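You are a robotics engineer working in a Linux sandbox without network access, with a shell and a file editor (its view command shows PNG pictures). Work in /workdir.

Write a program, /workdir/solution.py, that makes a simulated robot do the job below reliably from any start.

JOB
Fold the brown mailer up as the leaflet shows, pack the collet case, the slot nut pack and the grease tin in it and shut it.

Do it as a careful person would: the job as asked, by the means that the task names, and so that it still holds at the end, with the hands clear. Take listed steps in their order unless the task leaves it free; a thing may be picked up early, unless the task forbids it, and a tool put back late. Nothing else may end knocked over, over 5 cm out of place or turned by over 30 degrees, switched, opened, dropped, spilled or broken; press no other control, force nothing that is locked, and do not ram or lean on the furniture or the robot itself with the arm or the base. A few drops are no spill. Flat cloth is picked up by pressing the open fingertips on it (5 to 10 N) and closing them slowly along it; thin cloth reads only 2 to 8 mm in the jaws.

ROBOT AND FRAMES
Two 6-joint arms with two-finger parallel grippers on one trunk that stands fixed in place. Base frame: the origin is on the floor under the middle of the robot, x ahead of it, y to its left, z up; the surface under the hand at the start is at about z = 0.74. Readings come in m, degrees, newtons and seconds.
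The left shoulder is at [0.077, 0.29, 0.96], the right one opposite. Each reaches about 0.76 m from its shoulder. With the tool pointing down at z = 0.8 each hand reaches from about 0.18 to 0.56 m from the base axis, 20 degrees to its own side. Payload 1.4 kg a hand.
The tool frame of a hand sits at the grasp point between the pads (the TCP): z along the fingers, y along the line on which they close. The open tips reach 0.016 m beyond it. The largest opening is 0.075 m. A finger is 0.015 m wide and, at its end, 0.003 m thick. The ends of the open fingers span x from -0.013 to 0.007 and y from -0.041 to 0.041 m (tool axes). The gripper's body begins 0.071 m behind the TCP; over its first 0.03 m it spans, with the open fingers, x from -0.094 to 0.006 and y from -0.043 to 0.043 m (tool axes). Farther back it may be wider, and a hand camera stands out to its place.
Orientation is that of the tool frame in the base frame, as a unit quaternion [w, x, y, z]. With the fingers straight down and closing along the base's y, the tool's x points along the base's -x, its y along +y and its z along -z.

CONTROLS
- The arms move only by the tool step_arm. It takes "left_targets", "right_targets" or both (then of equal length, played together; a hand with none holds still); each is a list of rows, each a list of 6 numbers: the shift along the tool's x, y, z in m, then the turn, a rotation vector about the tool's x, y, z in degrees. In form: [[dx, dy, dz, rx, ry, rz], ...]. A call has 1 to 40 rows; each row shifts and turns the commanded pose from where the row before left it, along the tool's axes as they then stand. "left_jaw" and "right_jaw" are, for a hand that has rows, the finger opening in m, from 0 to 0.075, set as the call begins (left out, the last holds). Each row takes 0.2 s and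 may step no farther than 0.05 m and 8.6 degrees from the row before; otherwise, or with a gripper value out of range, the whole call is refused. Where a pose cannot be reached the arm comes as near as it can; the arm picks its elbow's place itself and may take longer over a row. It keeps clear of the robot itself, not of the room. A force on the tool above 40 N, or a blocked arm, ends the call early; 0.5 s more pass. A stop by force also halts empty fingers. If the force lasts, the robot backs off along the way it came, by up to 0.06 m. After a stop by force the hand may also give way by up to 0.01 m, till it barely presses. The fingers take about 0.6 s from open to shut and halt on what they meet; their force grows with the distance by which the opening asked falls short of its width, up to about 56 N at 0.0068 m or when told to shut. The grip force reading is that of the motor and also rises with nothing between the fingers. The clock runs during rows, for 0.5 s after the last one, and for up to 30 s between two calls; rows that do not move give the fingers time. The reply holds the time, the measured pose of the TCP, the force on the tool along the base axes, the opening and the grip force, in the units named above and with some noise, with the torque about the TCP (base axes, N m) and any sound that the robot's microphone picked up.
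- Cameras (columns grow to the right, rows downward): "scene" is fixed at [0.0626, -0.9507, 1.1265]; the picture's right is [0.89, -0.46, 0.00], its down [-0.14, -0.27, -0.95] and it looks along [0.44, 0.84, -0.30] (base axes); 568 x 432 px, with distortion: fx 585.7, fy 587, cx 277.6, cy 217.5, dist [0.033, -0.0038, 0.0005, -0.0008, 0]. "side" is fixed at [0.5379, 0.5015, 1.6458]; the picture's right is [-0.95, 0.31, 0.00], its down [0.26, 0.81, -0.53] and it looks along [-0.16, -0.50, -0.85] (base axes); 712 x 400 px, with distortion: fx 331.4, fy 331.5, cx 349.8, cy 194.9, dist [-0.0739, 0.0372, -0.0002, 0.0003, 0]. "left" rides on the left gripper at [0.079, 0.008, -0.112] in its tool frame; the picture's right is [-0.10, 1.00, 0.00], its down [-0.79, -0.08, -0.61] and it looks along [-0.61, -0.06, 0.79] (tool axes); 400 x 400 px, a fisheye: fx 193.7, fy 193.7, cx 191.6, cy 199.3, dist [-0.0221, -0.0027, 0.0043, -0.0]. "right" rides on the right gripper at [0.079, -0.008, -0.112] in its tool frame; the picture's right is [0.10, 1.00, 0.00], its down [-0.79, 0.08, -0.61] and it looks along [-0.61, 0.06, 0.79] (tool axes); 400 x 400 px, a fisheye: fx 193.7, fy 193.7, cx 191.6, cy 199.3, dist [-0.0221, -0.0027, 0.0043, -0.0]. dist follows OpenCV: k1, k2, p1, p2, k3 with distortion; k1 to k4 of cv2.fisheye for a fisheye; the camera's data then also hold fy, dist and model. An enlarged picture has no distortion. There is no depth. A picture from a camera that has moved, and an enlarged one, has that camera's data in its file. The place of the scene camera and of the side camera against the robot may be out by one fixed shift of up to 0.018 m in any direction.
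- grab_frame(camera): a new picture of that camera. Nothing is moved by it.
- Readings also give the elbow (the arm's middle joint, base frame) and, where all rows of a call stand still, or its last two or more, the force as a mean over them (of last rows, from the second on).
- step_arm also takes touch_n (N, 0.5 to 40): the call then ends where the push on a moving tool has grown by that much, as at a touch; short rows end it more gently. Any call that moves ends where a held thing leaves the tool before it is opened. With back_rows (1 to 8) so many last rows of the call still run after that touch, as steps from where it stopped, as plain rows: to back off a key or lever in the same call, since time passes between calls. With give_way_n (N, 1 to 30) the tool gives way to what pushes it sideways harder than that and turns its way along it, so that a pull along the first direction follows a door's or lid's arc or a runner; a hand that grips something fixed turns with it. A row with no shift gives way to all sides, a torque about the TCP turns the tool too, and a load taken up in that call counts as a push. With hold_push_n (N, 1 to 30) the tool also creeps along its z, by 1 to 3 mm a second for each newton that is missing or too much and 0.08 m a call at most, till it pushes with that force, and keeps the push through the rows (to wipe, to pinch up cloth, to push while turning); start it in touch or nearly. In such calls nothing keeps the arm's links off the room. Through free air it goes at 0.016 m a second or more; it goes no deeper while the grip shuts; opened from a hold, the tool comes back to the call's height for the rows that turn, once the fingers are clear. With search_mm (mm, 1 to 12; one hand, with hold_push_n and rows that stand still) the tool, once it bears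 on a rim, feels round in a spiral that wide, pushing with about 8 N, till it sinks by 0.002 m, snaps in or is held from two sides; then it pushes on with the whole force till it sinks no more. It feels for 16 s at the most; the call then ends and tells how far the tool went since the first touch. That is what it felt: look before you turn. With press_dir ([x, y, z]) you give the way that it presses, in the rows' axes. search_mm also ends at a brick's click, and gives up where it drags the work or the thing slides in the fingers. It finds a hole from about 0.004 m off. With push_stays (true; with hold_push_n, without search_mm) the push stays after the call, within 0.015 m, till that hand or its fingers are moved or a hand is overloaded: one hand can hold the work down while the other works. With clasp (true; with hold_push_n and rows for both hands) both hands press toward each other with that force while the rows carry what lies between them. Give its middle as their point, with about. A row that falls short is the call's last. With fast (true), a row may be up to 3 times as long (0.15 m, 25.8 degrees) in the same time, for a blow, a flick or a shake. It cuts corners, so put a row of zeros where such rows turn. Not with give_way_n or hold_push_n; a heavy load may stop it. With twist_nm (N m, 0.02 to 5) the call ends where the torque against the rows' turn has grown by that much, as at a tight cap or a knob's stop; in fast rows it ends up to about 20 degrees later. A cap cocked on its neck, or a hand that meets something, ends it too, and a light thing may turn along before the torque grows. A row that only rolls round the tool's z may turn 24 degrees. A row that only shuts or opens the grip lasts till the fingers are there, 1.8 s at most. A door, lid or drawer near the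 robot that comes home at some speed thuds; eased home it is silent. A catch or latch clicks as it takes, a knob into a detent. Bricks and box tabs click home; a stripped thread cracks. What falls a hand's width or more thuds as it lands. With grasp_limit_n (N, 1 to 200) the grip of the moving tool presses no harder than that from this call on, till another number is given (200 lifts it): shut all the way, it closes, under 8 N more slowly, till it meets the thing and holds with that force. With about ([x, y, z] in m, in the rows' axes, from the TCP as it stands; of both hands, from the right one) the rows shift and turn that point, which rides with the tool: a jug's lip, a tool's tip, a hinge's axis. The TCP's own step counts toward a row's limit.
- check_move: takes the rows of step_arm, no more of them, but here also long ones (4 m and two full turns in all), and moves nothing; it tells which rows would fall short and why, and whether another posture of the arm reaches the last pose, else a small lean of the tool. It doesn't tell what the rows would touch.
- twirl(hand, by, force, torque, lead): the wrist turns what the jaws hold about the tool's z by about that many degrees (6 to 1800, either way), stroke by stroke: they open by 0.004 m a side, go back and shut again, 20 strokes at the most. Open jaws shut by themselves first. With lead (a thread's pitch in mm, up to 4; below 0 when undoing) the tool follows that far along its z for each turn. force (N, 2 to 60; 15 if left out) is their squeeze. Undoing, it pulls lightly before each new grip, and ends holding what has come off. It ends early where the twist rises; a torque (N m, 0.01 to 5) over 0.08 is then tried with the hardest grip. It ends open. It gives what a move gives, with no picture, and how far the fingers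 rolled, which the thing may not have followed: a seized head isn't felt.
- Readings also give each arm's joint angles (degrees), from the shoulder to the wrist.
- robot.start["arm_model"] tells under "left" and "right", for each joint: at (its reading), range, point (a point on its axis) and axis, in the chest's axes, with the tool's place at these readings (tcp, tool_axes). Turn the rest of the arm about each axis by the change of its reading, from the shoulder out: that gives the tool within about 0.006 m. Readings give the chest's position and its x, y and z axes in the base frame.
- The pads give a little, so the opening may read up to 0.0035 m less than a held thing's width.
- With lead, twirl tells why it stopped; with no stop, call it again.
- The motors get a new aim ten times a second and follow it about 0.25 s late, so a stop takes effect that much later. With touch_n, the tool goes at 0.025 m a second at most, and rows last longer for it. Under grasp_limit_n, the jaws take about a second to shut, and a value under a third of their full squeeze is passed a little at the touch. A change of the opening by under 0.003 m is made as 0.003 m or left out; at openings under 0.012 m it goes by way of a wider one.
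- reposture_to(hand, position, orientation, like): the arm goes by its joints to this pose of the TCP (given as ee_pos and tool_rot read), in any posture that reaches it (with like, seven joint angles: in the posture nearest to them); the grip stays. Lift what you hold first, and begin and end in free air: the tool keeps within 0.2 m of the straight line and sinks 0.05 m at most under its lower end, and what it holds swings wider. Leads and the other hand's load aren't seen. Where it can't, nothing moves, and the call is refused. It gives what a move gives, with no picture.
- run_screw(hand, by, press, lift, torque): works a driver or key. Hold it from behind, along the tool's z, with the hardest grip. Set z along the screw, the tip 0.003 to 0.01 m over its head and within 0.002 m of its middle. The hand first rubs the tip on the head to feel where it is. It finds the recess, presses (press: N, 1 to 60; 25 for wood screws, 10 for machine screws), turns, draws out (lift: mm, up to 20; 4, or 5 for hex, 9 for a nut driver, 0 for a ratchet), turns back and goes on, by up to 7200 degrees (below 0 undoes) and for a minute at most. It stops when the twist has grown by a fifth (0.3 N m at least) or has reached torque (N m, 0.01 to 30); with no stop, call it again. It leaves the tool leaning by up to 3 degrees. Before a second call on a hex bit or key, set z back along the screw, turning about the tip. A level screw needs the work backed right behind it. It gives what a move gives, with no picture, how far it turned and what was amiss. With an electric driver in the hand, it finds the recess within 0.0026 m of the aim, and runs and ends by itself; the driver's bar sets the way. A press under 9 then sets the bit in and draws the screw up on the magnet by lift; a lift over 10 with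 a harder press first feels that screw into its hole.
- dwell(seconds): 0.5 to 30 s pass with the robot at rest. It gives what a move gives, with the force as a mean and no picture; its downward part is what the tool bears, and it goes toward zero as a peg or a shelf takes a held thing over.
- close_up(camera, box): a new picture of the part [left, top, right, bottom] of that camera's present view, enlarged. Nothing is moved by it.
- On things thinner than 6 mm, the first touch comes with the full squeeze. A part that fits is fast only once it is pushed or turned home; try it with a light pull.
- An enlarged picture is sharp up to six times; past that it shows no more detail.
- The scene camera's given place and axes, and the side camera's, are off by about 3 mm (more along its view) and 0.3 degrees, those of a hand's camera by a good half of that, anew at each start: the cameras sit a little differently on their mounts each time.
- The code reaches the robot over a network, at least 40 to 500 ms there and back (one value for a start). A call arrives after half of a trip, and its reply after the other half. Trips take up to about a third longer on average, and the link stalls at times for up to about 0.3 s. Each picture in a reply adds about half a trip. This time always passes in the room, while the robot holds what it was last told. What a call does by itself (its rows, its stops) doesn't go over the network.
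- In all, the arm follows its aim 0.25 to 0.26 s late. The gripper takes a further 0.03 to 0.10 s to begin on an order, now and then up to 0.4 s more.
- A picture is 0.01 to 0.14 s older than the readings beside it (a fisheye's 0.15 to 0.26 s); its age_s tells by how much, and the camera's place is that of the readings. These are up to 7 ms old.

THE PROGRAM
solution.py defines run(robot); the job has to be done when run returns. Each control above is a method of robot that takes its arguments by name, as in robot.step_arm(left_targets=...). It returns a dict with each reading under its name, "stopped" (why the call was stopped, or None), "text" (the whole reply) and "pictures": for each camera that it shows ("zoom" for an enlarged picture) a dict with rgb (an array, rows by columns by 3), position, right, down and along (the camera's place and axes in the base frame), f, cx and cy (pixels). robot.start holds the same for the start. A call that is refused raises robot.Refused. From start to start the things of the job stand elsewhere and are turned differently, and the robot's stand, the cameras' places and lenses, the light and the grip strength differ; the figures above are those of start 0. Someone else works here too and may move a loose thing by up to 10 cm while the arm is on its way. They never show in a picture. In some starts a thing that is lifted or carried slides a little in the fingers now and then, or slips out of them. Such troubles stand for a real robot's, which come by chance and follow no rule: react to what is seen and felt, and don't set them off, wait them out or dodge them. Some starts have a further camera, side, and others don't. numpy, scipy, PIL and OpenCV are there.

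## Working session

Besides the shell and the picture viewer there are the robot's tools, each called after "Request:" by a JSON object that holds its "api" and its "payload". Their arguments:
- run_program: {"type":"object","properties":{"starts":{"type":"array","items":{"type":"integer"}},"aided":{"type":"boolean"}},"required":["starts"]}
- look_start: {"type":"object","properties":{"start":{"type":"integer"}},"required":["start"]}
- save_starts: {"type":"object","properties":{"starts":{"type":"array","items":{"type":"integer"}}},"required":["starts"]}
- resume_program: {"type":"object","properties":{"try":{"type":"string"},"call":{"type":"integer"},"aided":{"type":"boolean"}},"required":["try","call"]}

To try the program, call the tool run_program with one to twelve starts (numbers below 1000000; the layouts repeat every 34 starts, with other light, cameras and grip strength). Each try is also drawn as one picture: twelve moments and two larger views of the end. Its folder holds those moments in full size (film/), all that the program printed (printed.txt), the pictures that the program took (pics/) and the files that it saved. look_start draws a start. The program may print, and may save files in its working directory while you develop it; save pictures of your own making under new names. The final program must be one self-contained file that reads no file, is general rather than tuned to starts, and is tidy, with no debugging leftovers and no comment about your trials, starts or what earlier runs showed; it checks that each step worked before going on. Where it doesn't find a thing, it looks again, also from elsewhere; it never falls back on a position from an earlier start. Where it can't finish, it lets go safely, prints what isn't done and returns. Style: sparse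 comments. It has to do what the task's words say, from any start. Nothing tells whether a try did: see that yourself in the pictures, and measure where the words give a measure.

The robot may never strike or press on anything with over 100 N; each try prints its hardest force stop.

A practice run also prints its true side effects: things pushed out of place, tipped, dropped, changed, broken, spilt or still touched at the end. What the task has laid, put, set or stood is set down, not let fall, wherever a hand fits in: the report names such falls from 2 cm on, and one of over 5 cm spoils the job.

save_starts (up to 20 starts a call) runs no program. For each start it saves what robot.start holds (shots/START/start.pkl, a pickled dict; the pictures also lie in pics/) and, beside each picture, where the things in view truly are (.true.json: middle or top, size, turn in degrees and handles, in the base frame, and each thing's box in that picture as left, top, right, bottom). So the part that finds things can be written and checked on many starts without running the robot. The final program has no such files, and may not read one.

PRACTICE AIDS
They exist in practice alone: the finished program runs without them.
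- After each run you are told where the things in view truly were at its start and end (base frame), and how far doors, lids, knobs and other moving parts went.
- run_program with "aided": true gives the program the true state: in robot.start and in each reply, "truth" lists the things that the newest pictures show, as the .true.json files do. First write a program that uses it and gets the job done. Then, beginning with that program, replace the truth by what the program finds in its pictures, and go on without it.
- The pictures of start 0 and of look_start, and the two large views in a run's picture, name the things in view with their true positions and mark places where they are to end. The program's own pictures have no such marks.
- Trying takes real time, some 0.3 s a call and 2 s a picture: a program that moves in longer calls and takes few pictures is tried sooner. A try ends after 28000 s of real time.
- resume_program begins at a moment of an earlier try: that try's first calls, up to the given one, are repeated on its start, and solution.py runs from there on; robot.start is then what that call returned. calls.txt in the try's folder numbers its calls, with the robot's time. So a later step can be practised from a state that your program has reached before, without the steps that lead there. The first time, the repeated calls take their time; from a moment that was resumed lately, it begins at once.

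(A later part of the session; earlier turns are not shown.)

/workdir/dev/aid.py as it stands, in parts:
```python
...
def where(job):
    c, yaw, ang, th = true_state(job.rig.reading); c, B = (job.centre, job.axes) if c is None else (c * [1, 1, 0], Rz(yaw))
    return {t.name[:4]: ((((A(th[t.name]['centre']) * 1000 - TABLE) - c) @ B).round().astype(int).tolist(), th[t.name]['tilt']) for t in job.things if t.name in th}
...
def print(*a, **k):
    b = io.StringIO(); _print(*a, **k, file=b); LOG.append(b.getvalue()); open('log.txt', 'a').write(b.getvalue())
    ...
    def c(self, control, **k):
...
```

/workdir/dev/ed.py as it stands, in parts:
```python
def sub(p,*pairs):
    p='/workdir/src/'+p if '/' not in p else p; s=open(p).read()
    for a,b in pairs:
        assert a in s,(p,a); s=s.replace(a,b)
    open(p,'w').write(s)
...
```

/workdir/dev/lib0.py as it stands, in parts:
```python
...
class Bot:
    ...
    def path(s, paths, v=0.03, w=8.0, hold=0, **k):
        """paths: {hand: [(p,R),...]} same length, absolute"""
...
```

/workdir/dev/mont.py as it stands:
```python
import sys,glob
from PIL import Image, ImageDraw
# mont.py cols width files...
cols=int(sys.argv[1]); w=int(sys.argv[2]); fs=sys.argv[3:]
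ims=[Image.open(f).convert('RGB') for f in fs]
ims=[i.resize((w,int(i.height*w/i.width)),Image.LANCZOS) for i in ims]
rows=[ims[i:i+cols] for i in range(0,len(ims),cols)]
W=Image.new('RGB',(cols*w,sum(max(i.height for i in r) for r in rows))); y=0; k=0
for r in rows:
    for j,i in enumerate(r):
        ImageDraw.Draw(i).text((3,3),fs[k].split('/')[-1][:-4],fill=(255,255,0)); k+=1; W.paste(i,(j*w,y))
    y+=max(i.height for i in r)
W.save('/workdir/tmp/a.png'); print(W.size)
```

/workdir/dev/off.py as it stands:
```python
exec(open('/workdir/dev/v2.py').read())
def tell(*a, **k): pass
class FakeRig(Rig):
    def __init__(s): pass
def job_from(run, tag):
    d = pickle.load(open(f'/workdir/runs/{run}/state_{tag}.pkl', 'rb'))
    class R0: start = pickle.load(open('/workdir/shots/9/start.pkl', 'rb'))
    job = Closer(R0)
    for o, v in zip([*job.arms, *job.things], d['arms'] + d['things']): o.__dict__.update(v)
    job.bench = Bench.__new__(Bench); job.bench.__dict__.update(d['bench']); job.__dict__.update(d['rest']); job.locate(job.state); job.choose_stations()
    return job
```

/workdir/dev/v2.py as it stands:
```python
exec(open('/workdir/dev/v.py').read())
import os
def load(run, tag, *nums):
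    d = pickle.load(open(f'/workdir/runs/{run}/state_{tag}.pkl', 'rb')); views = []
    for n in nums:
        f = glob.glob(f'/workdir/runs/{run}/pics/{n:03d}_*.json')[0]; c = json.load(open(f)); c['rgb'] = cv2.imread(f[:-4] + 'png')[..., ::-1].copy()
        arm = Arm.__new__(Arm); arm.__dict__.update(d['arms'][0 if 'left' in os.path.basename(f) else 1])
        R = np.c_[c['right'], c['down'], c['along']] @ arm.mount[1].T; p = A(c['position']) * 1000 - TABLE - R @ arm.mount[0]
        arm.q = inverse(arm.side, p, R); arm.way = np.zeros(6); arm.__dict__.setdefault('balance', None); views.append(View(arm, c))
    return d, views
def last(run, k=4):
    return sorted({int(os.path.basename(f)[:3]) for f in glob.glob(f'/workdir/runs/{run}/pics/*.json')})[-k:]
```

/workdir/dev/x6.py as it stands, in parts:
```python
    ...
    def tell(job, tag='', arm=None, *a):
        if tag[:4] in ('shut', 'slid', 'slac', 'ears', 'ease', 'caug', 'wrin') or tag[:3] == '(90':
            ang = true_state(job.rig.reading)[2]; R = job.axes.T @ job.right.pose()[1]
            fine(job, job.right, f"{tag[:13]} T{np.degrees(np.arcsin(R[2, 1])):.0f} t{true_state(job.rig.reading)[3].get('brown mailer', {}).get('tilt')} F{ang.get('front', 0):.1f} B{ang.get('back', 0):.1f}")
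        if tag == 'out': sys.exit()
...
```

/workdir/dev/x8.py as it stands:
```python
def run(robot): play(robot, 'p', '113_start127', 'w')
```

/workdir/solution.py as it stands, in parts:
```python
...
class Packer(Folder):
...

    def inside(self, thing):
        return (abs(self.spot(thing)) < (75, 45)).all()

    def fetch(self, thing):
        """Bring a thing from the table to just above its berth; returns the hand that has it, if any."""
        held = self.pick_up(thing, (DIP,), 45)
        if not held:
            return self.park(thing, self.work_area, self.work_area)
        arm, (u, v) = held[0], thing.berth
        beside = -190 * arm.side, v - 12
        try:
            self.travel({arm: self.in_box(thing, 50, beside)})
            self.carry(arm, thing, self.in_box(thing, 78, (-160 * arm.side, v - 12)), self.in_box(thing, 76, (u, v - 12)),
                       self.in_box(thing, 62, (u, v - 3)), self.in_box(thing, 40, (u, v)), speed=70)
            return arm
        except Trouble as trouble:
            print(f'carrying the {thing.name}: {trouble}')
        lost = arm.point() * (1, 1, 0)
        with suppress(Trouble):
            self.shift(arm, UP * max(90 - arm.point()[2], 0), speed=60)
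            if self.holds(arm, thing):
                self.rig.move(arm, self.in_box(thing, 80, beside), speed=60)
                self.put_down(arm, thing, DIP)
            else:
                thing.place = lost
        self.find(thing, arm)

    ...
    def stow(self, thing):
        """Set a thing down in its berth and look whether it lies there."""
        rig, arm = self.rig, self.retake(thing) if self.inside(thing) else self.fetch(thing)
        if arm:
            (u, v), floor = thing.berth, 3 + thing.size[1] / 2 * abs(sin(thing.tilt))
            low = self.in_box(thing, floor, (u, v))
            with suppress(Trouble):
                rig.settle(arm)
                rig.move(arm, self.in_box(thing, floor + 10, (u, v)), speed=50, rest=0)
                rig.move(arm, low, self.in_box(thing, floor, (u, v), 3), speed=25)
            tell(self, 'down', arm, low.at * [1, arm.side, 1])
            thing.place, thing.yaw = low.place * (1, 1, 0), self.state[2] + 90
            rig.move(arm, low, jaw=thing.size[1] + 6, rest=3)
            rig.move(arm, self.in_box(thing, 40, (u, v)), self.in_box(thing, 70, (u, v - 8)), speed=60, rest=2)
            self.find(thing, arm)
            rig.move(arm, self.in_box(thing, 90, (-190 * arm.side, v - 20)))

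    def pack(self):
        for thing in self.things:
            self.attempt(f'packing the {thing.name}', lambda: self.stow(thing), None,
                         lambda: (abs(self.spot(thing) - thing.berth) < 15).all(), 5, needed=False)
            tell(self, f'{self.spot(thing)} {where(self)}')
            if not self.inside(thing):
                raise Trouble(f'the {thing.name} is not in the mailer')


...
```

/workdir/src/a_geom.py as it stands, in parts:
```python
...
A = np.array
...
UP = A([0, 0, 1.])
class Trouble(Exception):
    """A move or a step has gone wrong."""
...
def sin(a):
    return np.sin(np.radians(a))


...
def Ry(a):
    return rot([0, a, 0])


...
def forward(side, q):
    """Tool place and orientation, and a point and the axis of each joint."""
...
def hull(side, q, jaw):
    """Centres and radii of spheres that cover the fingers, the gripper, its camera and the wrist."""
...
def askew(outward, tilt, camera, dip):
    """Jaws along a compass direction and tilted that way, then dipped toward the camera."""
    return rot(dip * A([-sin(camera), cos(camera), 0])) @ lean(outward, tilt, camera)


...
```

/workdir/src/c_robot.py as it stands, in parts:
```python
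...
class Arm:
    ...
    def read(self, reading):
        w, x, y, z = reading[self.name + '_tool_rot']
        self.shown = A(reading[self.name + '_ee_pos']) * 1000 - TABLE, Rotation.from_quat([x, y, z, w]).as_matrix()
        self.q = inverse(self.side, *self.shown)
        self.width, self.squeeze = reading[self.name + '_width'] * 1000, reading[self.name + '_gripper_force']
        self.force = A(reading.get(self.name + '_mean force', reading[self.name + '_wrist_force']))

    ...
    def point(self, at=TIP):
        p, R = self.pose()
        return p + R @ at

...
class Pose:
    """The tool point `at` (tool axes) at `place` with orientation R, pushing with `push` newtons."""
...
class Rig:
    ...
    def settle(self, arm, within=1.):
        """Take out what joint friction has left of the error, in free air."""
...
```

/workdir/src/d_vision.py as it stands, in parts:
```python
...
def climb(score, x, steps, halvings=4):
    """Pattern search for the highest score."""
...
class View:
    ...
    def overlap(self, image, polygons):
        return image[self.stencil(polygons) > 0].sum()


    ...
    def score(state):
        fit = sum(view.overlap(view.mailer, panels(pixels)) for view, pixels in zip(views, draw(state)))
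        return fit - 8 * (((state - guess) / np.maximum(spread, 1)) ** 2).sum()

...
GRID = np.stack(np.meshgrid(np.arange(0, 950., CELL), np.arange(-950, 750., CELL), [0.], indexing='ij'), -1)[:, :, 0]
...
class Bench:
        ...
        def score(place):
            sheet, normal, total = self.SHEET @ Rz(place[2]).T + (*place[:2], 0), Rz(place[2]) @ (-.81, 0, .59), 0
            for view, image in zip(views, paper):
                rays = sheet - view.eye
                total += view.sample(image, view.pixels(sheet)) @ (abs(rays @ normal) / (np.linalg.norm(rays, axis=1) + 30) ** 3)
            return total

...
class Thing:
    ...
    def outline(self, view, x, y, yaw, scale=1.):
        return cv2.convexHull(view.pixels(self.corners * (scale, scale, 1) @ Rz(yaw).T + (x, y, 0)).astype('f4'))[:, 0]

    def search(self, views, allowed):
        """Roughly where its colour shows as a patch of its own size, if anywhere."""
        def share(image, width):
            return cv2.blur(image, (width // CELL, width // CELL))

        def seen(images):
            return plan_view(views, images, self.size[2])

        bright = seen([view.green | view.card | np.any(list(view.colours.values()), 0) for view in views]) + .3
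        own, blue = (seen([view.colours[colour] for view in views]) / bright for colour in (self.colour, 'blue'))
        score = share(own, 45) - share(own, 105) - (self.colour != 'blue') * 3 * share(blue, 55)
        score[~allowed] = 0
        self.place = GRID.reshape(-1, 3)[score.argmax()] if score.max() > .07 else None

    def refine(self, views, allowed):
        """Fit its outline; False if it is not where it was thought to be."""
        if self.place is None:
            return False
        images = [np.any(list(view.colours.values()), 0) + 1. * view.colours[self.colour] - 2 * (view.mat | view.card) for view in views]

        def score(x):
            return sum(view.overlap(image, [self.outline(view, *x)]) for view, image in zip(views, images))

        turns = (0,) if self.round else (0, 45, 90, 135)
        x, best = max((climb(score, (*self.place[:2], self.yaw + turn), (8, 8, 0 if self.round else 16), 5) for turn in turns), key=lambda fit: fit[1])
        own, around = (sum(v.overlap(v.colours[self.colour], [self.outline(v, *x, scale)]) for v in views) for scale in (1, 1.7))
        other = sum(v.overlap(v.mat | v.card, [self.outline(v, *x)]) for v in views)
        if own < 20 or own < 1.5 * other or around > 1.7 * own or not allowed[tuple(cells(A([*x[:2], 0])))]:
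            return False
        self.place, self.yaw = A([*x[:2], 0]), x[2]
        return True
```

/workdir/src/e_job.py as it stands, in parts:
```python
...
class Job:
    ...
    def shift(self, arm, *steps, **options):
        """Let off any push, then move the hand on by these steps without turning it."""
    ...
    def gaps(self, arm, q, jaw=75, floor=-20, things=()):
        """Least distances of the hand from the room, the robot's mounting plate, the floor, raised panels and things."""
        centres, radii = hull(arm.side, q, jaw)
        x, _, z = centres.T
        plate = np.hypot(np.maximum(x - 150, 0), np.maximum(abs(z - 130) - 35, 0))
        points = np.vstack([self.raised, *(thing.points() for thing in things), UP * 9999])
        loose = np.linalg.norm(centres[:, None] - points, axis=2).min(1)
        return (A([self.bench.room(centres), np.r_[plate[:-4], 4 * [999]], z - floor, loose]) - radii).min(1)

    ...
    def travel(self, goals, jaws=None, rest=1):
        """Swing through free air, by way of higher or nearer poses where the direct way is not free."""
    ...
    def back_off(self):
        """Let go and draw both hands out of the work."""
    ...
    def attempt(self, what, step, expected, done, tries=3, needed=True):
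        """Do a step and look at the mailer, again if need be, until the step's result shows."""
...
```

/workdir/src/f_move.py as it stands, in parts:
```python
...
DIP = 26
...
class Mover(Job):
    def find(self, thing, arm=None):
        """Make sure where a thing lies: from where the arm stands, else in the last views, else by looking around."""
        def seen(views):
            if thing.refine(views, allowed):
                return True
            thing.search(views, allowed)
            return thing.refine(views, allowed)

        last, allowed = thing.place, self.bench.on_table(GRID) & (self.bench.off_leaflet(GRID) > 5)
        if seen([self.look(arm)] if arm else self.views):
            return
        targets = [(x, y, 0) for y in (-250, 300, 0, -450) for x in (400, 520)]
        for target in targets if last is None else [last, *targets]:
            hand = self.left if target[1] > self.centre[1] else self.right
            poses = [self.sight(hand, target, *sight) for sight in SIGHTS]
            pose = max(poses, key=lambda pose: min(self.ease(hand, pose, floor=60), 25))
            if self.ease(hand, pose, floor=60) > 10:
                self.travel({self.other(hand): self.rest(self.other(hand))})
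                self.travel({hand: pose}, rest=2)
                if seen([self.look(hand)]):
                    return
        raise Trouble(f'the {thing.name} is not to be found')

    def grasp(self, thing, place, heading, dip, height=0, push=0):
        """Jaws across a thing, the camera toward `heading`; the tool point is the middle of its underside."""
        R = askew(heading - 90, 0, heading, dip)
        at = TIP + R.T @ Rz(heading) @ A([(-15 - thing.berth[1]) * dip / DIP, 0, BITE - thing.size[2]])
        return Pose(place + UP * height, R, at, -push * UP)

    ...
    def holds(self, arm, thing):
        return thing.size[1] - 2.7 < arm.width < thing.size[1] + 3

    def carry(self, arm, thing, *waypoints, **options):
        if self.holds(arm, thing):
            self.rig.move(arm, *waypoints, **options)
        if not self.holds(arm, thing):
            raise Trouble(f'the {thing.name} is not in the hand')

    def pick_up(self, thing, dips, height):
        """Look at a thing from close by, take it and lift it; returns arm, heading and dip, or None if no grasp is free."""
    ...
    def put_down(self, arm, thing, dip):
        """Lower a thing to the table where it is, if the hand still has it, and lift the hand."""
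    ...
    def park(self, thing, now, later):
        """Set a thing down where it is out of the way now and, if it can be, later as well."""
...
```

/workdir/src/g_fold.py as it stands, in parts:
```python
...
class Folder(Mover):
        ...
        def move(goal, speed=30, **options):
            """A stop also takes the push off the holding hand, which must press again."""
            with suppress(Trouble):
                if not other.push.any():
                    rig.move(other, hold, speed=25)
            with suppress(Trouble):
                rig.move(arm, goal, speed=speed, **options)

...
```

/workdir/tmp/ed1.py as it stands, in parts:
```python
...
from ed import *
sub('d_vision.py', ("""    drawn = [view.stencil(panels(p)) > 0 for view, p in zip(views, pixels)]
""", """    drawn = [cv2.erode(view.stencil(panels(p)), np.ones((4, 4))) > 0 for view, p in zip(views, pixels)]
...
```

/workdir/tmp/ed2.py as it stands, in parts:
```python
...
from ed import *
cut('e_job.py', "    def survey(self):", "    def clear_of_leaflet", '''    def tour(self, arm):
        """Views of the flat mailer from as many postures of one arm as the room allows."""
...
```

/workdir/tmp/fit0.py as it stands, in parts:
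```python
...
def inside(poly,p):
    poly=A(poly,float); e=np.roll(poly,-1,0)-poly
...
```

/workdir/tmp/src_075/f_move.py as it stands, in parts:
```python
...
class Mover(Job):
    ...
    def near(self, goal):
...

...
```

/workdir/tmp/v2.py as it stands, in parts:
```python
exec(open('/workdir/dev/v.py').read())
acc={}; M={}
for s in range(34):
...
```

```bash
cd /workdir && cat > tmp/g2.py <<'E'
exec(open('/workdir/dev/off.py').read())
D=pickle.load(open('runs/134_start127/probe.pkl','rb'))
for y,h,dip,z,xs,qs,txt in D:
    m=re.search(r'row (\d+): ([^;]*); short by ([\d.]+)',txt)
    if not m or 'body' not in m[2]: continue
    k=int(m[1])-1
    if k==0: continue
    q=qs[k]; c,r=hull(-1,q,64); x,_,zz=c.T
    g=np.hypot(np.maximum(x-150,0),np.maximum(abs(zz-130)-35,0))-r
    j=g[:-4].argmin()
    print(y,h,dip,z,'x',xs[k-1],'by',m[3],'| sph',j,c[j].round(),g[j].round(),'cam',c[10].round(),'wr',c[-4].round(),g[-4:].round())
E
python3 tmp/g2.py | cut -c1-170 | head -70
```

```text
-430 145 26 50 x 232 by 0.008 | sph 10 [ 107. -357.  152.] -26.0 cam [ 107. -357.  152.] wr [ 194. -399.  243.] [ 48. 100.  99. 163.]
-430 145 26 25 x 298 by 0.009 | sph 10 [ 174. -357.  124.] -2.0 cam [ 174. -357.  124.] wr [ 260. -398.  217.] [ 80. 143.  97. 153.]
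-430 145 26 0 x 304 by 0.006 | sph 10 [ 180. -357.   99.] 4.0 cam [ 180. -357.   99.] wr [ 266. -397.  191.] [ 77. 139.  81. 139.]
-430 180 26 50 x 214 by 0.003 | sph 10 [  68. -443.  156.] -26.0 cam [  68. -443.  156.] wr [ 167. -429.  243.] [ 38.  68. 102. 167.]
-430 180 26 25 x 310 by 0.003 | sph 10 [ 166. -442.  128.] -10.0 cam [ 166. -442.  128.] wr [ 263. -428.  217.] [ 82. 142. 103. 156.]
-430 180 26 0 x 316 by 0.007 | sph 10 [ 171. -442.  102.] -5.0 cam [ 171. -442.  102.] wr [ 269. -428.  191.] [ 80. 138.  87. 141.]
-430 215 26 50 x 238 by 0.003 | sph 10 [ 126. -525.  155.] -26.0 cam [ 126. -525.  155.] wr [ 200. -458.  243.] [ 51.  79. 112. 172.]
-430 215 26 25 x 238 by 0.008 | sph 10 [ 126. -525.  130.] -26.0 cam [ 126. -525.  130.] wr [ 200. -458.  218.] [ 31.  65.  88. 155.]
-430 215 26 0 x 238 by 0.008 | sph 10 [ 125. -525.  104.] -26.0 cam [ 125. -525.  104.] wr [ 200. -458.  192.] [ 15.  55.  64. 137.]
-430 215 0 50 x 196 by 0.007 | sph 10 [ 141. -487.  206.] 15.0 cam [ 141. -487.  206.] wr [ 237. -403.  242.] [ 74. 121. 127. 174.]
-430 215 0 25 x 202 by 0.005 | sph 10 [ 146. -487.  181.] -10.0 cam [ 146. -487.  181.] wr [ 243. -402.  217.] [ 64. 118. 109. 159.]
-430 215 0 0 x 202 by 0.006 | sph 10 [ 146. -486.  155.] -26.0 cam [ 146. -486.  155.] wr [ 242. -402.  191.] [ 54. 112.  89. 144.]
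-430 250 0 50 x 214 by 0.004 | sph 4 [ 188. -413.  149.] 20.0 cam [ 202. -510.  205.] wr [ 234. -386.  242.] [ 72. 121. 126. 173.]
-430 250 0 25 x 220 by 0.005 | sph 4 [ 194. -413.  123.] 26.0 cam [ 208. -510.  179.] wr [ 240. -386.  217.] [ 61. 117. 107. 159.]
-430 250 0 0 x 220 by 0.005 | sph 4 [ 194. -413.   98.] 26.0 cam [ 207. -510.  154.] wr [ 239. -386.  191.] [ 51. 111.  88. 143.]
-350 145 26 50 x 238 by 0.009 | sph 10 [ 115. -278.  150.] -26.0 cam [ 115. -278.  150.] wr [ 200. -318.  244.] [ 51. 112. 101. 160.]
-350 145 26 25 x 304 by 0.004 | sph 10 [ 181. -277.  123.] 5.0 cam [ 181. -277.  123.] wr [ 266. -317.  217.] [ 85. 155. 102. 155.]
-350 145 26 0 x 304 by 0.005 | sph 10 [ 181. -277.   98.] 5.0 cam [ 181. -277.   98.] wr [ 265. -317.  192.] [ 76. 146.  82. 140.]
-350 145 0 50 x 208 by 0.009 | sph 10 [ 137. -315.  200.] 9.0 cam [ 137. -315.  200.] wr [ 249. -373.  242.] [ 83. 137. 133. 175.]
-350 145 0 25 x 196 by 0.008 | sph 10 [ 125. -314.  175.] -16.0 cam [ 125. -314.  175.] wr [ 236. -373.  217.] [ 59. 116. 106. 158.]
-350 145 0 0 x 196 by 0.008 | sph 10 [ 124. -314.  150.] -26.0 cam [ 124. -314.  150.] wr [ 236. -373.  191.] [ 48. 110.  85. 143.]
-350 180 26 50 x 256 by 0.004 | sph 10 [ 112. -363.  153.] -26.0 cam [ 112. -363.  153.] wr [ 209. -348.  243.] [ 56. 117. 101. 162.]
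-350 180 26 25 x 322 by 0.004 | sph 10 [ 179. -362.  126.] 3.0 cam [ 179. -362.  126.] wr [ 274. -347.  217.] [ 93. 161. 105. 155.]
-350 180 26 0 x 322 by 0.005 | sph 10 [ 178. -362.  101.] 2.0 cam [ 178. -362.  101.] wr [ 274. -347.  192.] [ 85. 152.  85. 140.]
-350 215 26 50 x 232 by 0.008 | sph 10 [ 120. -445.  155.] -26.0 cam [ 120. -445.  155.] wr [ 194. -378.  243.] [ 48.  93. 107. 168.]
-350 215 26 25 x 238 by 0.006 | sph 10 [ 126. -445.  130.] -26.0 cam [ 126. -445.  130.] wr [ 200. -378.  218.] [ 31.  84.  83. 153.]
-350 215 26 0 x 274 by 0.005 | sph 10 [ 162. -444.  103.] -14.0 cam [ 162. -444.  103.] wr [ 236. -378.  192.] [ 48. 111.  74. 139.]
-350 215 0 50 x 196 by 0.005 | sph 10 [ 141. -407.  205.] 14.0 cam [ 141. -407.  205.] wr [ 236. -322.  242.] [ 74. 130. 127. 172.]
-350 215 0 25 x 196 by 0.009 | sph 10 [ 141. -407.  180.] -11.0 cam [ 141. -407.  180.] wr [ 236. -322.  217.] [ 59. 121. 106. 157.]
-350 215 0 0 x 202 by 0.004 | sph 10 [ 146. -406.  155.] -26.0 cam [ 146. -406.  155.] wr [ 242. -322.  192.] [ 54. 121.  90. 144.]
-350 250 26 50 x 232 by 0.006 | sph 10 [ 195. -492.  153.] 19.0 cam [ 195. -492.  153.] wr [ 219. -397.  243.] [ 62. 101. 122. 173.]
-350 250 26 25 x 238 by 0.004 | sph 10 [ 201. -492.  128.] 25.0 cam [ 201. -492.  128.] wr [ 225. -397.  218.] [ 49.  97. 103. 158.]
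-350 250 26 0 x 238 by 0.004 | sph 10 [ 201. -492.  103.] 25.0 cam [ 201. -492.  103.] wr [ 224. -397.  192.] [ 37.  92.  82. 142.]
-350 250 0 50 x 208 by 0.008 | sph 4 [ 184. -334.  149.] 16.0 cam [ 196. -430.  205.] wr [ 227. -306.  243.] [ 68. 122. 123. 171.]
-350 250 0 25 x 214 by 0.009 | sph 4 [ 190. -334.  123.] 22.0 cam [ 202. -430.  180.] wr [ 233. -306.  217.] [ 56. 119. 104. 157.]
-350 250 0 0 x 214 by 0.009 | sph 4 [ 189. -333.   98.] 21.0 cam [ 202. -429.  155.] wr [ 233. -306.  192.] [ 45. 113.  84. 142.]
-350 275 0 50 x 220 by 0.005 | sph 3 [ 179. -276.  138.] 7.0 cam [ 244. -429.  204.] wr [ 220. -304.  243.] [ 63. 116. 120. 170.]
-350 275 0 25 x 232 by 0.004 | sph 3 [ 191. -276.  112.] 19.0 cam [ 255. -428.  179.] wr [ 232. -303.  217.] [ 55. 118. 104. 157.]
-350 275 0 0 x 232 by 0.004 | sph 3 [ 190. -275.   87.] 19.0 cam [ 255. -428.  153.] wr [ 232. -303.  192.] [ 44. 112.  83. 142.]
-270 145 26 50 x 226 by 0.004 | sph 10 [ 105. -198.  148.] -26.0 cam [ 105. -198.  148.] wr [ 187. -237.  245.] [ 46.  92. 106. 165.]
-270 145 26 25 x 304 by 0.003 | sph 10 [ 182. -197.  122.] 6.0 cam [ 182. -197.  122.] wr [ 265. -236.  218.] [ 85. 151. 109. 158.]
-270 145 26 0 x 304 by 0.004 | sph 10 [ 182. -197.   97.] 6.0 cam [ 182. -197.   97.] wr [ 264. -236.  193.] [ 76. 142.  90. 144.]
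-270 145 0 25 x 196 by 0.005 | sph 10 [ 125. -234.  172.] -19.0 cam [ 125. -234.  172.] wr [ 236. -292.  217.] [ 59. 121. 106. 157.]
-270 145 0 0 x 196 by 0.007 | sph 10 [ 125. -234.  147.] -26.0 cam [ 125. -234.  147.] wr [ 236. -292.  192.] [ 48. 115.  86. 143.]
-270 180 26 50 x 256 by 0.008 | sph 10 [ 114. -282.  151.] -26.0 cam [ 114. -282.  151.] wr [ 208. -267.  244.] [ 56. 119. 101. 161.]
-270 180 26 25 x 322 by 0.004 | sph 10 [ 180. -282.  125.] 4.0 cam [ 180. -282.  125.] wr [ 274. -267.  218.] [ 93. 162. 104. 155.]
-270 180 26 0 x 322 by 0.004 | sph 10 [ 180. -281.  100.] 4.0 cam [ 180. -281.  100.] wr [ 273. -266.  192.] [ 84. 153.  85. 140.]
-270 180 0 50 x 214 by 0.008 | sph 10 [ 137. -283.  201.] 10.0 cam [ 137. -283.  201.] wr [ 262. -267.  243.] [ 94. 153. 141. 178.]
-270 180 0 25 x 196 by 0.008 | sph 10 [ 118. -283.  176.] -15.0 cam [ 118. -283.  176.] wr [ 244. -267.  218.] [ 65. 128. 110. 159.]
-270 180 0 0 x 196 by 0.004 | sph 10 [ 118. -282.  150.] -26.0 cam [ 118. -282.  150.] wr [ 243. -267.  192.] [ 55. 122.  91. 145.]
-270 215 26 50 x 232 by 0.004 | sph 10 [ 122. -364.  154.] -26.0 cam [ 122. -364.  154.] wr [ 193. -298.  244.] [ 48. 108. 101. 159.]
-270 215 26 25 x 286 by 0.005 | sph 10 [ 176. -364.  128.] -0.0 cam [ 176. -364.  128.] wr [ 247. -297.  218.] [ 69. 138.  93. 152.]
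-270 215 26 0 x 292 by 0.003 | sph 10 [ 182. -363.  102.] 6.0 cam [ 182. -363.  102.] wr [ 253. -297.  192.] [ 65. 134.  75. 138.]
-270 215 0 50 x 196 by 0.004 | sph 10 [ 141. -327.  203.] 12.0 cam [ 141. -327.  203.] wr [ 236. -242.  243.] [ 74. 127. 127. 173.]
-270 215 0 25 x 196 by 0.008 | sph 10 [ 141. -326.  178.] -13.0 cam [ 141. -326.  178.] wr [ 235. -242.  218.] [ 58. 117. 106. 158.]
-270 215 0 0 x 196 by 0.008 | sph 10 [ 141. -326.  153.] -26.0 cam [ 141. -326.  153.] wr [ 235. -241.  193.] [ 47. 111.  85. 143.]
-270 250 26 50 x 232 by 0.004 | sph 10 [ 196. -413.  154.] 20.0 cam [ 196. -413.  154.] wr [ 218. -317.  244.] [ 62. 119. 116. 169.]
-270 250 26 25 x 232 by 0.007 | sph 10 [ 196. -413.  129.] 20.0 cam [ 196. -413.  129.] wr [ 218. -317.  218.] [ 45. 107.  93. 154.]
-270 250 26 0 x 232 by 0.008 | sph 10 [ 195. -412.  103.] 19.0 cam [ 195. -412.  103.] wr [ 218. -317.  193.] [ 31.  99.  71. 139.]
-270 250 0 50 x 208 by 0.007 | sph 4 [ 186. -253.  148.] 18.0 cam [ 197. -350.  205.] wr [ 226. -226.  244.] [ 68. 116. 123. 173.]
-270 250 0 25 x 214 by 0.007 | sph 4 [ 192. -253.  123.] 24.0 cam [ 202. -349.  180.] wr [ 232. -225.  218.] [ 56. 112. 104. 158.]
-270 250 0 0 x 214 by 0.008 | sph 4 [ 191. -253.   98.] 23.0 cam [ 202. -349.  154.] wr [ 232. -225.  193.] [ 45. 105.  84. 143.]
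-270 275 26 50 x 214 by 0.005 | sph 3 [ 177. -249.  164.] 5.0 cam [ 242. -415.  153.] wr [ 223. -320.  244.] [ 65. 114. 125. 172.]
-270 275 26 25 x 220 by 0.006 | sph 3 [ 183. -249.  138.] 11.0 cam [ 247. -415.  127.] wr [ 229. -320.  218.] [ 53. 111. 106. 158.]
-270 275 26 0 x 226 by 0.006 | sph 3 [ 189. -248.  113.] 17.0 cam [ 253. -415.  102.] wr [ 234. -319.  193.] [ 47. 112.  90. 144.]
-270 275 0 50 x 220 by 0.003 | sph 3 [ 181. -195.  138.] 9.0 cam [ 244. -348.  205.] wr [ 220. -223.  244.] [ 63. 109. 120. 172.]
-270 275 0 25 x 226 by 0.007 | sph 3 [ 187. -195.  112.] 15.0 cam [ 250. -348.  180.] wr [ 225. -223.  218.] [ 50. 105. 101. 157.]
-270 275 0 0 x 226 by 0.008 | sph 3 [ 187. -195.   87.] 15.0 cam [ 249. -348.  155.] wr [ 225. -223.  193.] [ 38.  98.  79. 141.]
-190 145 26 50 x 220 by 0.007 | sph 10 [  99. -118.  148.] -26.0 cam [  99. -118.  148.] wr [ 180. -157.  246.] [ 44.  65. 110. 173.]
-190 145 26 25 x 298 by 0.009 | sph 10 [ 176. -117.  122.] 0.0 cam [ 176. -117.  122.] wr [ 258. -156.  220.] [ 79. 132. 114. 162.]
```

```bash
cd /workdir && cat > tmp/g2.py <<'E'
exec(open('/workdir/dev/off.py').read())
from scipy.optimize import least_squares
D=pickle.load(open('runs/134_start127/probe.pkl','rb')); P=[]
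for y,h,dip,z,xs,qs,txt in D:
    m=re.search(r'row (\d+): ([^;]*); short by ([\d.]+)',txt)
    if not m or 'body' not in m[2]: continue
    k=int(m[1])-1
    if k==0: continue
    p,R=forward(-1,qs[k])[:2]; P.append((p,R,float(m[3])*1000,(y,h,dip,z)))
def gap(c,z0=95,z1=165): return np.hypot(max(c[0]-150,0),max(z0-c[2],c[2]-z1,0))
S=[(p,R,s,k) for p,R,s,k in P if gap(p+R@(81,-8,-122))-26>12]
print(len(P),len(S))
def res(x): return A([gap(p+R@(x[0],0,x[1]))-x[2]+s for p,R,s,k in S])
f=least_squares(res,[-30,-95,70],loss='soft_l1'); print(f.x, res(f.x).round())
def res2(x): return A([min(gap(p+R@(x[0],e*x[3],x[1])) for e in (1,-1))-x[2]+s for p,R,s,k in S])
f=least_squares(res2,[-30,-95,40,30],loss='soft_l1'); print(f.x, res2(f.x).round())
print([k for *_,k in S][:40])
E
python3 tmp/g2.py | cut -c1-600
```

```text
91 39
[ -28.9 -118.6   83.8] [ 2.  3.  4.  4.  0. -3. -5. -5.  2.  3.  2. -1.  3.  3. -0. -4. -7. -6.  2.  1.  2. -2. -1.  5. -2.  1.  1. -6. -9. -8.  0.  0.  1. -4. -3.  3. -3. -0.  0.]
[ -28.8 -118.4   83.3    0.6] [ 2.  3.  4.  4.  0. -3. -5. -5.  2.  3.  2. -1.  3.  3. -0. -4. -7. -6.  2.  1.  2. -2. -1.  5. -2.  1.  1. -6. -9. -8.  0.  0.  1. -5. -3.  3. -3. -0.  0.]
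[(-430, 215, 0, 50), (-430, 250, 0, 50), (-430, 250, 0, 25), (-430, 250, 0, 0), (-350, 215, 0, 50), (-350, 250, 26, 50), (-350, 250, 26, 25), (-350, 250, 26, 0), (-350, 250, 0, 50), (-350, 250, 0, 25), (-350, 250, 0, 0), (-350, 275, 0, 50), (-350, 275, 0, 25), (-350, 275, 0, 0), (-270, 215, 0, 50), (-270, 250, 26, 50), (-270, 250, 26, 25), (-270, 250, 26, 0), (-270, 250, 0, 50), (-270, 250, 0, 25), (-270, 250, 0, 0), (-270, 275, 26, 50), (-270, 275, 26, 25), (-270, 275, 26, 0), (-270, 275, 0, 50), (-270, 275, 0, 25), (-270, 275, 0, 0), (-190, 250, 26, 50), (-190, 250, 26, 25), (-190, 250, 26, 
```

```bash
cd /workdir && cat > tmp/e3.py <<'E'
import sys; sys.path.insert(0,'dev')
from ed import *
sub('e_job.py',('''        plate = np.hypot(np.maximum(x - 150, 0), np.maximum(abs(z - 130) - 35, 0))
''','''        # The robot keeps its gripper's body well off the plate; its wrist may pass over it.
        plate = np.hypot(np.maximum(x - 150, 0), np.maximum(abs(z - 130) - 35, 0)) + np.r_[11 * [0], -44, 4 * [999]]
'''),("np.r_[plate[:-4], 4 * [999]]","plate"))
E
python3 tmp/e3.py; cat tmp/d2.py; dev/b.sh dev/x8.py
```

```text
exec(open('/workdir/dev/dry.py').read())
print0=print
def print(*a,**k): pass
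Folder.lock_side_=0; Rig.settle=lambda *a,**k:None
for s in map(int,sys.argv[1:]):
    f,j=make(layout(s),Closer); ev=[]; t=time.time()
    def wrapf(name):
        g=getattr(j,name)
        def h(*a,**k):
            old=f.tag; f.tag=name+''.join(x for x in a if isinstance(x,str))
            try: return g(*a,**k)
            except Trouble as e: ev.append(f'TROUBLE {f.tag} {e}')
            finally: f.tag=old
        setattr(j,name,h)
    for n in 'raise_front raise_back hold_base fold_ear erect lift_side roll_side stow tuck_wings bend_flap press_home inspect square_up carry_box lock_side'.split(): wrapf(n)
    j.travel({a:j.rest(a) for a in j.arms}); j.arrange(); f.log=[]
    j.fold_front(); j.fold_back(); j.fold_ears(); j.fold_sides(); j.pack(); j.shut()
    print0(s,*ev,j.state[:2].round(),j.bench.near,j.bench.corner[:2].round(),report(f,j,4),f'n{f.n} {time.time()-t:.0f}s',flush=True)
ok
```

Request:
{"api": "resume_program", "payload": {"try": "113_start127", "call": 352, "aided": true}}

```text
start 127: the program ran to its end; ended at 1011 s after 177 calls; force stops 0; side effects: none; picture: runs/135_start127/film.png
truly, at the start (base frame, m): brown mailer middle [0.367, -0.035, 0.741], turned -25.0 degrees; collet case middle [0.222, -0.348, 0.75], turned -17.0 degrees; brown mailer inside top [0.369, -0.031, 0.743], turned -25.0 degrees; slot nut pack middle [0.253, -0.206, 0.751], turned -170.0 degrees; grease tin middle [0.238, 0.28, 0.749], turned -63.0 degrees; brown mailer left outer wall middle [0.259, 0.017, 0.741], turned to -0.0 degrees (shut 90.0, open 0.0); brown mailer left wall top middle [0.232, 0.029, 0.741], turned to 0.0 degrees (shut 90.0, open 0.0); brown mailer left back ear middle [0.299, 0.085, 0.741], turned to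 0.0 degrees (shut 90.0, open 0.0); brown mailer left inner wall middle [0.206, 0.042, 0.741], turned to 0.0 degrees (shut 90.0, open 0.0); brown mailer left front ear middle [0.231, -0.058, 0.741], turned to -0.0 degrees (shut 90.0, open 0.0); brown mailer left lid wing middle [0.345, 0.154, 0.741], turned to 0.0 degrees (shut 90.0, open 0.0); brown mailer back wall middle [0.402, 0.038, 0.741], turned to -0.0 degrees (shut 90.0, open 0.0); brown mailer front wall middle [0.333, -0.107, 0.741], turned to 0.0 degrees (shut 90.0, open 0.0); brown mailer lid middle [0.436, 0.109, 0.741], turned to -0.0 degrees (shut 90.0, open 0.0); brown mailer right front ear middle [0.436, -0.155, 0.741], turned to -0.0 degrees (shut 90.0, open 0.0); brown mailer tuck flap middle [0.468, 0.177, 0.741], turned to -0.0 degrees (shut 90.0, open 0.0)
truly, at the end (base frame, m): brown mailer middle [0.392, 0.108, 0.741], turned -82.0 degrees; collet case middle [0.394, 0.046, 0.753], turned 11.0 degrees; brown mailer inside top [0.396, 0.108, 0.743], turned -82.0 degrees; slot nut pack middle [0.379, 0.158, 0.754], turned -180.0 degrees; grease tin middle [0.38, 0.107, 0.752], turned 46.0 degrees; brown mailer right lid wing middle [0.46, 0.015, 0.848], turned to -1.4 degrees (shut 90.0, open 0.0); brown mailer left lid wing middle [0.429, 0.215, 0.848], turned to 3.2 degrees (shut 90.0, open 0.0); brown mailer right wall top middle [0.405, 0.018, 0.795], turned to 81.5 degrees (shut 90.0, open 0.0); brown mailer left wall top middle [0.379, 0.197, 0.795], turned to 80.9 degrees (shut 90.0, open 0.0); brown mailer tuck flap middle [0.443, 0.115, 0.922], turned to 1.1 degrees (shut 90.0, open 0.0); brown mailer right outer wall middle [0.405, 0.015, 0.768], turned to 89.5 degrees (shut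 90.0, open 0.0); brown mailer left outer wall middle [0.379, 0.2, 0.768], turned to 89.5 degrees (shut 90.0, open 0.0); brown mailer left front ear middle [0.349, 0.192, 0.767], turned to 89.5 degrees (shut 90.0, open 0.0); brown mailer right inner wall middle [0.404, 0.022, 0.769], turned to 97.6 degrees (shut 90.0, open 0.0); brown mailer left inner wall middle [0.38, 0.193, 0.77], turned to 98.2 degrees (shut 90.0, open 0.0); brown mailer lid middle [0.445, 0.115, 0.847], turned to 1.1 degrees (shut 90.0, open 0.0)
truly, parts that move: brown mailer left outer wall turns from 90 (shut) to 0 (open) degrees: -0 at the start, -0 to 89.5 on the way, 89.5 at the end; brown mailer left wall top turns from 90 (shut) to 0 (open) degrees: 0 at the start, 0 to 80.9 on the way, 80.9 at the end; brown mailer left back ear turns from 90 (shut) to 0 (open) degrees: 0 at the start, 0 to 89.5 on the way, 89.5 at the end; brown mailer left inner wall turns from 90 (shut) to 0 (open) degrees: 0 at the start, 0 to 98.3 on the way, 98.2 at the end; brown mailer left front ear turns from 90 (shut) to 0 (open) degrees: -0 at the start, -0 to 89.5 on the way, 89.5 at the end; brown mailer left lid wing turns from 90 (shut) to 0 (open) degrees: 0 at the start, 0 to 3.2 on the way, 3.2 at the end; brown mailer back wall turns from 90 (shut) to 0 (open) degrees: -0 at the start, -0 to 89.8 on the way, 89.8 at the end; brown mailer front wall turns from 90 (shut) to 0 (open) degrees: 0 at the start, 0 to 89.7 on the way, 89.7 at the end
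[529] seen [389.4 110.2 -81.8] err [-2.6  2.2  0.2] lid=1/4 wingL=3/8 topL=81/74 innerL=98/101 topR=82/76 innerR=98/101
[529] [-0.8 -5.8] {'coll': ([62, -7, 13], 0), 'slot': ([-51, -6, 14], 0), 'grea': ([-1, -12, 12], 0)} | 392,108 y-82.0 t0 
== saved p at call 529 t=1010
```

```bash
cd /workdir && cut -c1-170 runs/135_start127/log.txt | head -50
```

```text
[359] seen [392.7  33.2 -89.8] err [-2.3  1.2  0.2] outerL=90/85 wingR=1/4
[362] collet [ 220.  -343.5] err [-2.   4.5] 0
  [368] stopped: stopped in row 5 (right hand): the held thing left the tool; the commanded pose is now the measured one
picking up the collet case: stopped in row 5 (right hand): the held thing left the tool; the commanded pose is now the measured one
[371] collet [ 236.  -351.5] err [-1.   4.5] 1
[378] collet [ 236.  -351.5] err [-1.   4.5] 0
[390] collet [ 259.  -349.5] err [-1.   2.5] 0
[393] seen [392.7  35.2 -89.8] err [-2.3  3.2  0.2] lid=0/4
[396] collet [ 259.5 -347.5] err [-0.5  4.5] 0
[411] down at [-51  -6   3] F [ 1  0 -4] w41.4 | 395,32 y-90.0 t0 front=90 back=89 outerL=90 topL=81 innerL=98 outerR=90 topR=82 innerR=98
[414] collet [409.9 -20.8] err [19.9 -1.8] -84
[418] seen [392.2  35.5 -89.9] err [-2.8  3.5  0.1] lid=0/4 wingL=3/8 topL=81/78
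packing the collet case: the right hand is not where it was sent
[430] seen [389.5 109.9 -81.6] err [-2.5  1.9  0.4] lid=1/5 topL=81/76 wingR=-1/2
[434] collet [390.9  52.2] err [-3.1  6.2] -1
packing the collet case: the collet case is out of reach
[443] seen [389.2 110.  -81.6] err [-2.8  2.   0.4] lid=1/5 wingL=3/7 topL=81/76 wingR=-1/2 topR=82/78
[443] [57.5 -6.8] {'coll': ([62, -7, 13], 0), 'slot': ([292, -181, 11], 0), 'grea': ([-192, -129, 9], 0)} | 392,108 y-82.0 t0 feL=90 beL=90 wingL=3 wingR=-1
[446] slot n [ 251.  -203.5] err [-2.   2.5] 1
[458] slot n [ 260. -268.] err [-1.  2.] 0
[461] seen [389.8 110.2 -81.6] err [-2.2  2.2  0.4] back=90/87 lid=1/6 wingL=3/7 topL=81/75 topR=82/78
[464] slot n [ 260.  -266.5] err [-1.   3.5] 0
picking up the slot nut pack: the slot nut pack is not in the hand
[473] slot n [ 292.5 -316.5] err [-0.5  4.5] 0
[480] slot n [ 292.5 -317.5] err [-0.5  3.5] 0
[493] down at [48 -8  3] F [-1  0 -5] w37.4 | 392,108 y-82.0 t0 
[500] slot n [379.5 146. ] err [ 0.5 -6. ] 21
[504] seen [389.7 109.9 -81.7] err [-2.3  1.9  0.3] lid=1/5 wingL=3/7 topL=81/74 wingR=-1/2 topR=82/77
[504] [-37.2  -4.9] {'coll': ([62, -7, 13], 0), 'slot': ([-45, -7, 14], 0), 'grea': ([-192, -129, 9], 0)} | 392,108 y-82.0 t0 
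[507] grease [235.  284.5] err [-3.   4.5] 0
[522] down at [ -2 -16   1] F [ 1  2 -9] w43.1 | 392,108 y-82.0 t0 
[525] grease [383.5 110.1] err [3.5 3.1] 0
[529] seen [389.4 110.2 -81.8] err [-2.6  2.2  0.2] lid=1/4 wingL=3/8 topL=81/74 innerL=98/101 topR=82/76 innerR=98/101
[529] [-0.8 -5.8] {'coll': ([62, -7, 13], 0), 'slot': ([-51, -6, 14], 0), 'grea': ([-1, -12, 12], 0)} | 392,108 y-82.0 t0 
== saved p at call 529 t=1010
```

```bash
cd /workdir && ls runs/135_start127/pics | grep png | tail -32 | tr '\n' ' '; python3 dev/mont.py 4 400 runs/135_start127/pics/*{41[34],49[5-9],500,52[45]}_*.png runs/135_start127/pics/52[89]_*.png
```

```text
410_left.png 411_right.png 414_right.png 423_right.png 430_right.png 443_right.png 445_left.png 446_right.png 449_right.png 468_right.png 471_left.png 472_right.png 483_left.png 484_right.png 488_right.png 497_left.png 498_right.png 501_right.png 513_right.png 515_left.png 516_right.png 519_right.png 529_right.png 536_right.png 552_right.png 557_left.png 560_left.png 561_right.png 564_left.png 582_left.png 586_left.png 587_right.png Traceback (most recent call last):
  File "/workdir/dev/mont.py", line 5, in <module>
    ims=[Image.open(f).convert('RGB') for f in fs]
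         ~~~~~~~~~~^^^
    fp = builtins.open(filename, "rb")
FileNotFoundError: [Errno 2] No such file or directory: 'runs/135_start127/pics/*500_*.png'
```

```bash
cd /workdir/runs/135_start127/pics && python3 /workdir/dev/mont.py 3 400 468_right.png 552_right.png 557_left.png 582_left.png 586_left.png 587_right.png
```

```text
(1200, 800)
```

View /workdir/tmp/a.png

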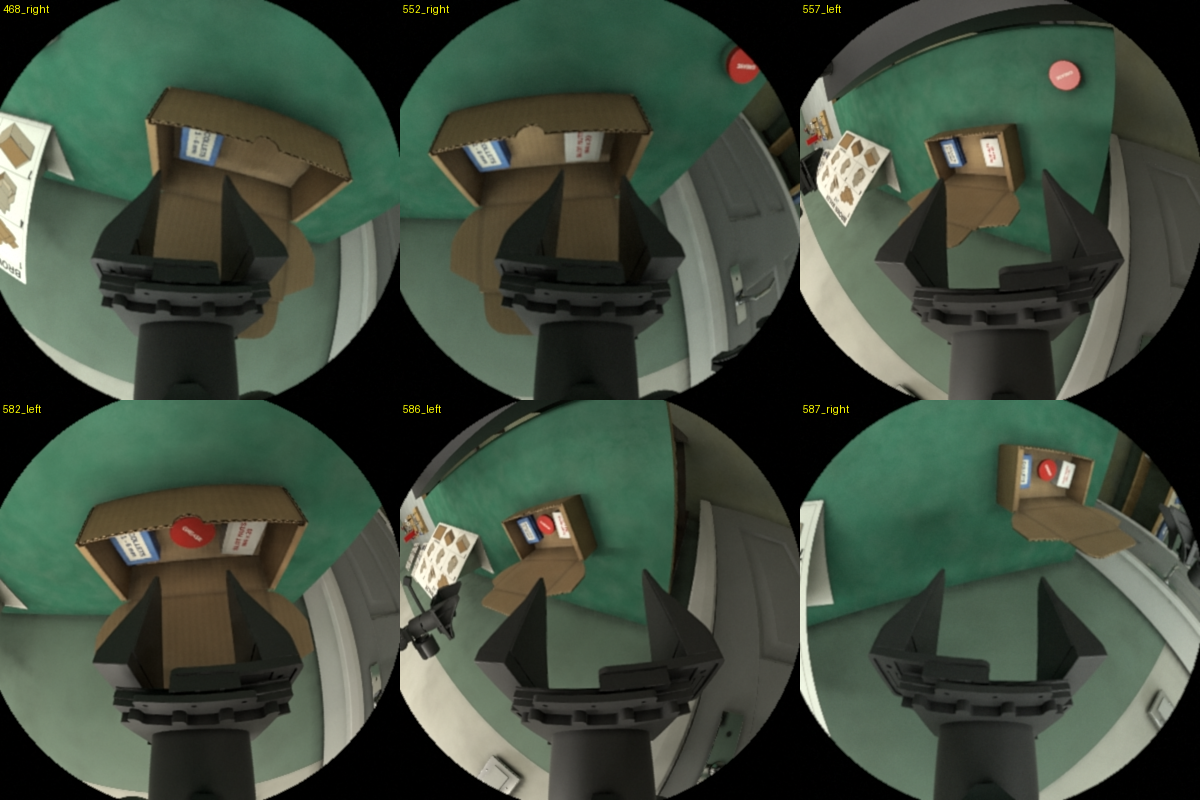

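```bash
cd /workdir && cat > src/h_pack.py <<'E'


# ---------------------------------------------------------------- packing
class Packer(Folder):
    def over_berth(self, thing, height, u=None, back=0, push=0):
        R = self.axes @ Ry(thing.tilt) @ askew(180, 0, -90, DIP)
        place = self.centre + self.axes @ (thing.berth[0] if u is None else u, thing.berth[1] - back, height)
        return Pose(place, R, self.grasp(thing, place, 0, DIP).at, -push * UP)

    def packed(self, thing):
        """Whether the last views show the thing's colour at its place, and that place is in the box."""
        shown = sum(view.overlap(view.colours[thing.colour], [thing.outline(view, *thing.place[:2], thing.yaw)]) for view in self.views)
        tell(self, f'{thing.name} shown {shown}')
        return shown > 40 and (abs((thing.place - self.centre) @ self.axes) < (75, 45, 1)).all()

    def fetch(self, thing):
        """Bring a thing to just above its berth; returns the hand that has it there, if any."""
        held = self.pick_up(thing, (DIP,), 45)
        if not held:
            return self.park(thing, self.work_area, self.work_area)
        arm = held[0]
        try:
            self.travel({arm: self.over_berth(thing, 50, -190 * arm.side, 12)})
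            self.carry(arm, thing, self.over_berth(thing, 78, -160 * arm.side, 12), self.over_berth(thing, 76, back=12),
                       self.over_berth(thing, 62, back=3), self.over_berth(thing, 40), speed=70)
            return arm
        except Trouble as trouble:
            print(f'carrying the {thing.name}: {trouble}')
        if self.holds(arm, thing):
            self.shift(arm, UP * max(90 - arm.point()[2], 0), speed=60)
            self.rig.move(arm, self.over_berth(thing, 80, -190 * arm.side, 12), speed=60)
            self.put_down(arm, thing, DIP)
        else:
            thing.place = arm.point() * (1, 1, 0)
            self.back_off()

    def stow(self, thing):
        """Set a thing down in its berth, unless it turns out to have fallen into the box."""
        self.find(thing)
        rig, arm = self.rig, None if self.packed(thing) else self.fetch(thing)
        if arm:
            floor = 3 + thing.size[1] / 2 * abs(sin(thing.tilt))
            with suppress(Trouble):
                rig.settle(arm)
                rig.move(arm, self.over_berth(thing, floor + 10), speed=50, rest=0)
                rig.move(arm, self.over_berth(thing, floor), self.over_berth(thing, floor, push=3), speed=25)
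            tell(self, 'down', arm, self.over_berth(thing, 0).at * [1, arm.side, 1])
            thing.place, thing.yaw = self.over_berth(thing, 0).place, self.state[2] + 90
            rig.move(arm, self.over_berth(thing, floor), jaw=thing.size[1] + 6, rest=3)
            rig.move(arm, self.over_berth(thing, 40), self.over_berth(thing, 70, back=8), speed=60, rest=0)
            rig.move(arm, self.over_berth(thing, 90, -190 * arm.side, 20))

    def pack(self):
        for thing in self.things:
            self.attempt(f'packing the {thing.name}', lambda: self.stow(thing), None, lambda: self.packed(thing), 7)
            tell(self, str(where(self)))
E
cat > tmp/e4.py <<'E'
import sys; sys.path.insert(0,'dev')
from ed import *
sub('d_vision.py',("""        self.place = GRID.reshape(-1, 3)[score.argmax()] if score.max() > .07 else None
""","""        self.place = GRID.reshape(-1, 3)[score.argmax()] if score.max() > .07 else None
"""))
E
grep -n "place is None\|place is not None" src/*.py
```

```text
src/d_vision.py:310:        if self.place is None:
src/f_move.py:85:        others = [other for other in self.things if other is not thing and other.place is not None]
src/f_move.py:159:            if other is not thing and other.place is not None:
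```

```bash
cd /workdir && cat > tmp/e4.py <<'E'
import sys; sys.path.insert(0,'dev')
from ed import *
sub('d_vision.py',("""        self.place = GRID.reshape(-1, 3)[score.argmax()] if score.max() > .07 else None
""","""        return GRID.reshape(-1, 3)[score.argmax()] if score.max() > .07 else None
"""),('''    def refine(self, views, allowed):
        """Fit its outline; False if it is not where it was thought to be."""
        if self.place is None:''','''    def refine(self, views, allowed, near):
        """Fit its outline near a place; False if it is not there."""
        if near is None:'''),("climb(score, (*self.place[:2], self.yaw + turn)","climb(score, (*near[:2], self.yaw + turn)"))
sub('f_move.py',("""            if thing.refine(views, allowed):
                return True
            thing.search(views, allowed)
            return thing.refine(views, allowed)

        last, allowed = thing.place, self.bench""","""            return thing.refine(views, allowed, thing.place) or thing.refine(views, allowed, thing.search(views, allowed))

        allowed = self.bench"""),("for target in targets if last is None else [last, *targets]:","for target in targets if thing.place is None else [thing.place, *targets]:"))
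sub('h_pack.py',('''    def packed(self, thing):
        """Whether the last views show the thing's colour at its place, and that place is in the box."""
''','''    def inside(self, thing):
        return (abs((thing.place - self.centre) @ self.axes)[:2] < (75, 45)).all()

    def packed(self, thing):
        """Whether its place is in the box and the last views show its colour there."""
'''),("(abs((thing.place - self.centre) @ self.axes) < (75, 45, 1)).all()","self.inside(thing)"),
("""            self.back_off()

""","""            self.back_off()
        self.find(thing, arm)

"""),('''        """Set a thing down in its berth, unless it turns out to have fallen into the box."""
        self.find(thing)
        rig, arm = self.rig, None if self.packed(thing) else self.fetch(thing)
''','''        """Set a thing down in its berth; one that should be in the box and does not show there is looked for."""
        if self.inside(thing):
            return self.find(thing)
        rig, arm = self.rig, self.fetch(thing)
'''),("""lambda: self.packed(thing), 7)
""","""lambda: self.packed(thing), 7, needed=False)
            if not self.inside(thing):
                raise Trouble(f'the {thing.name} is not in the mailer')
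"""))
E
python3 tmp/e4.py; grep -n "search\|refine" dev/*.py tmp/d2.py | cut -c1-120 | head; dev/b.sh dev/x4.py
```

```text
dev/aid.py:52:    snd = [l for l in r.get('text', '').split('\n') if re.search('click|sound|thud|hear', l)]
dev/geo.py:76:def search(side, items, x0, free=(0, 1, 2), xs=(350, 430), cap=15, n=250, seed=0, y=40):
dev/lock.py:9:        m=re.search(r'shut [\d.]+ at \[(.*?)\]',l)
dev/sum.py:2:for f in sorted(glob.glob(f'/workdir/runs/{sys.argv[1]}_*/log.txt'), key=lambda f:int(re.search(r'start(\d+
ok
```

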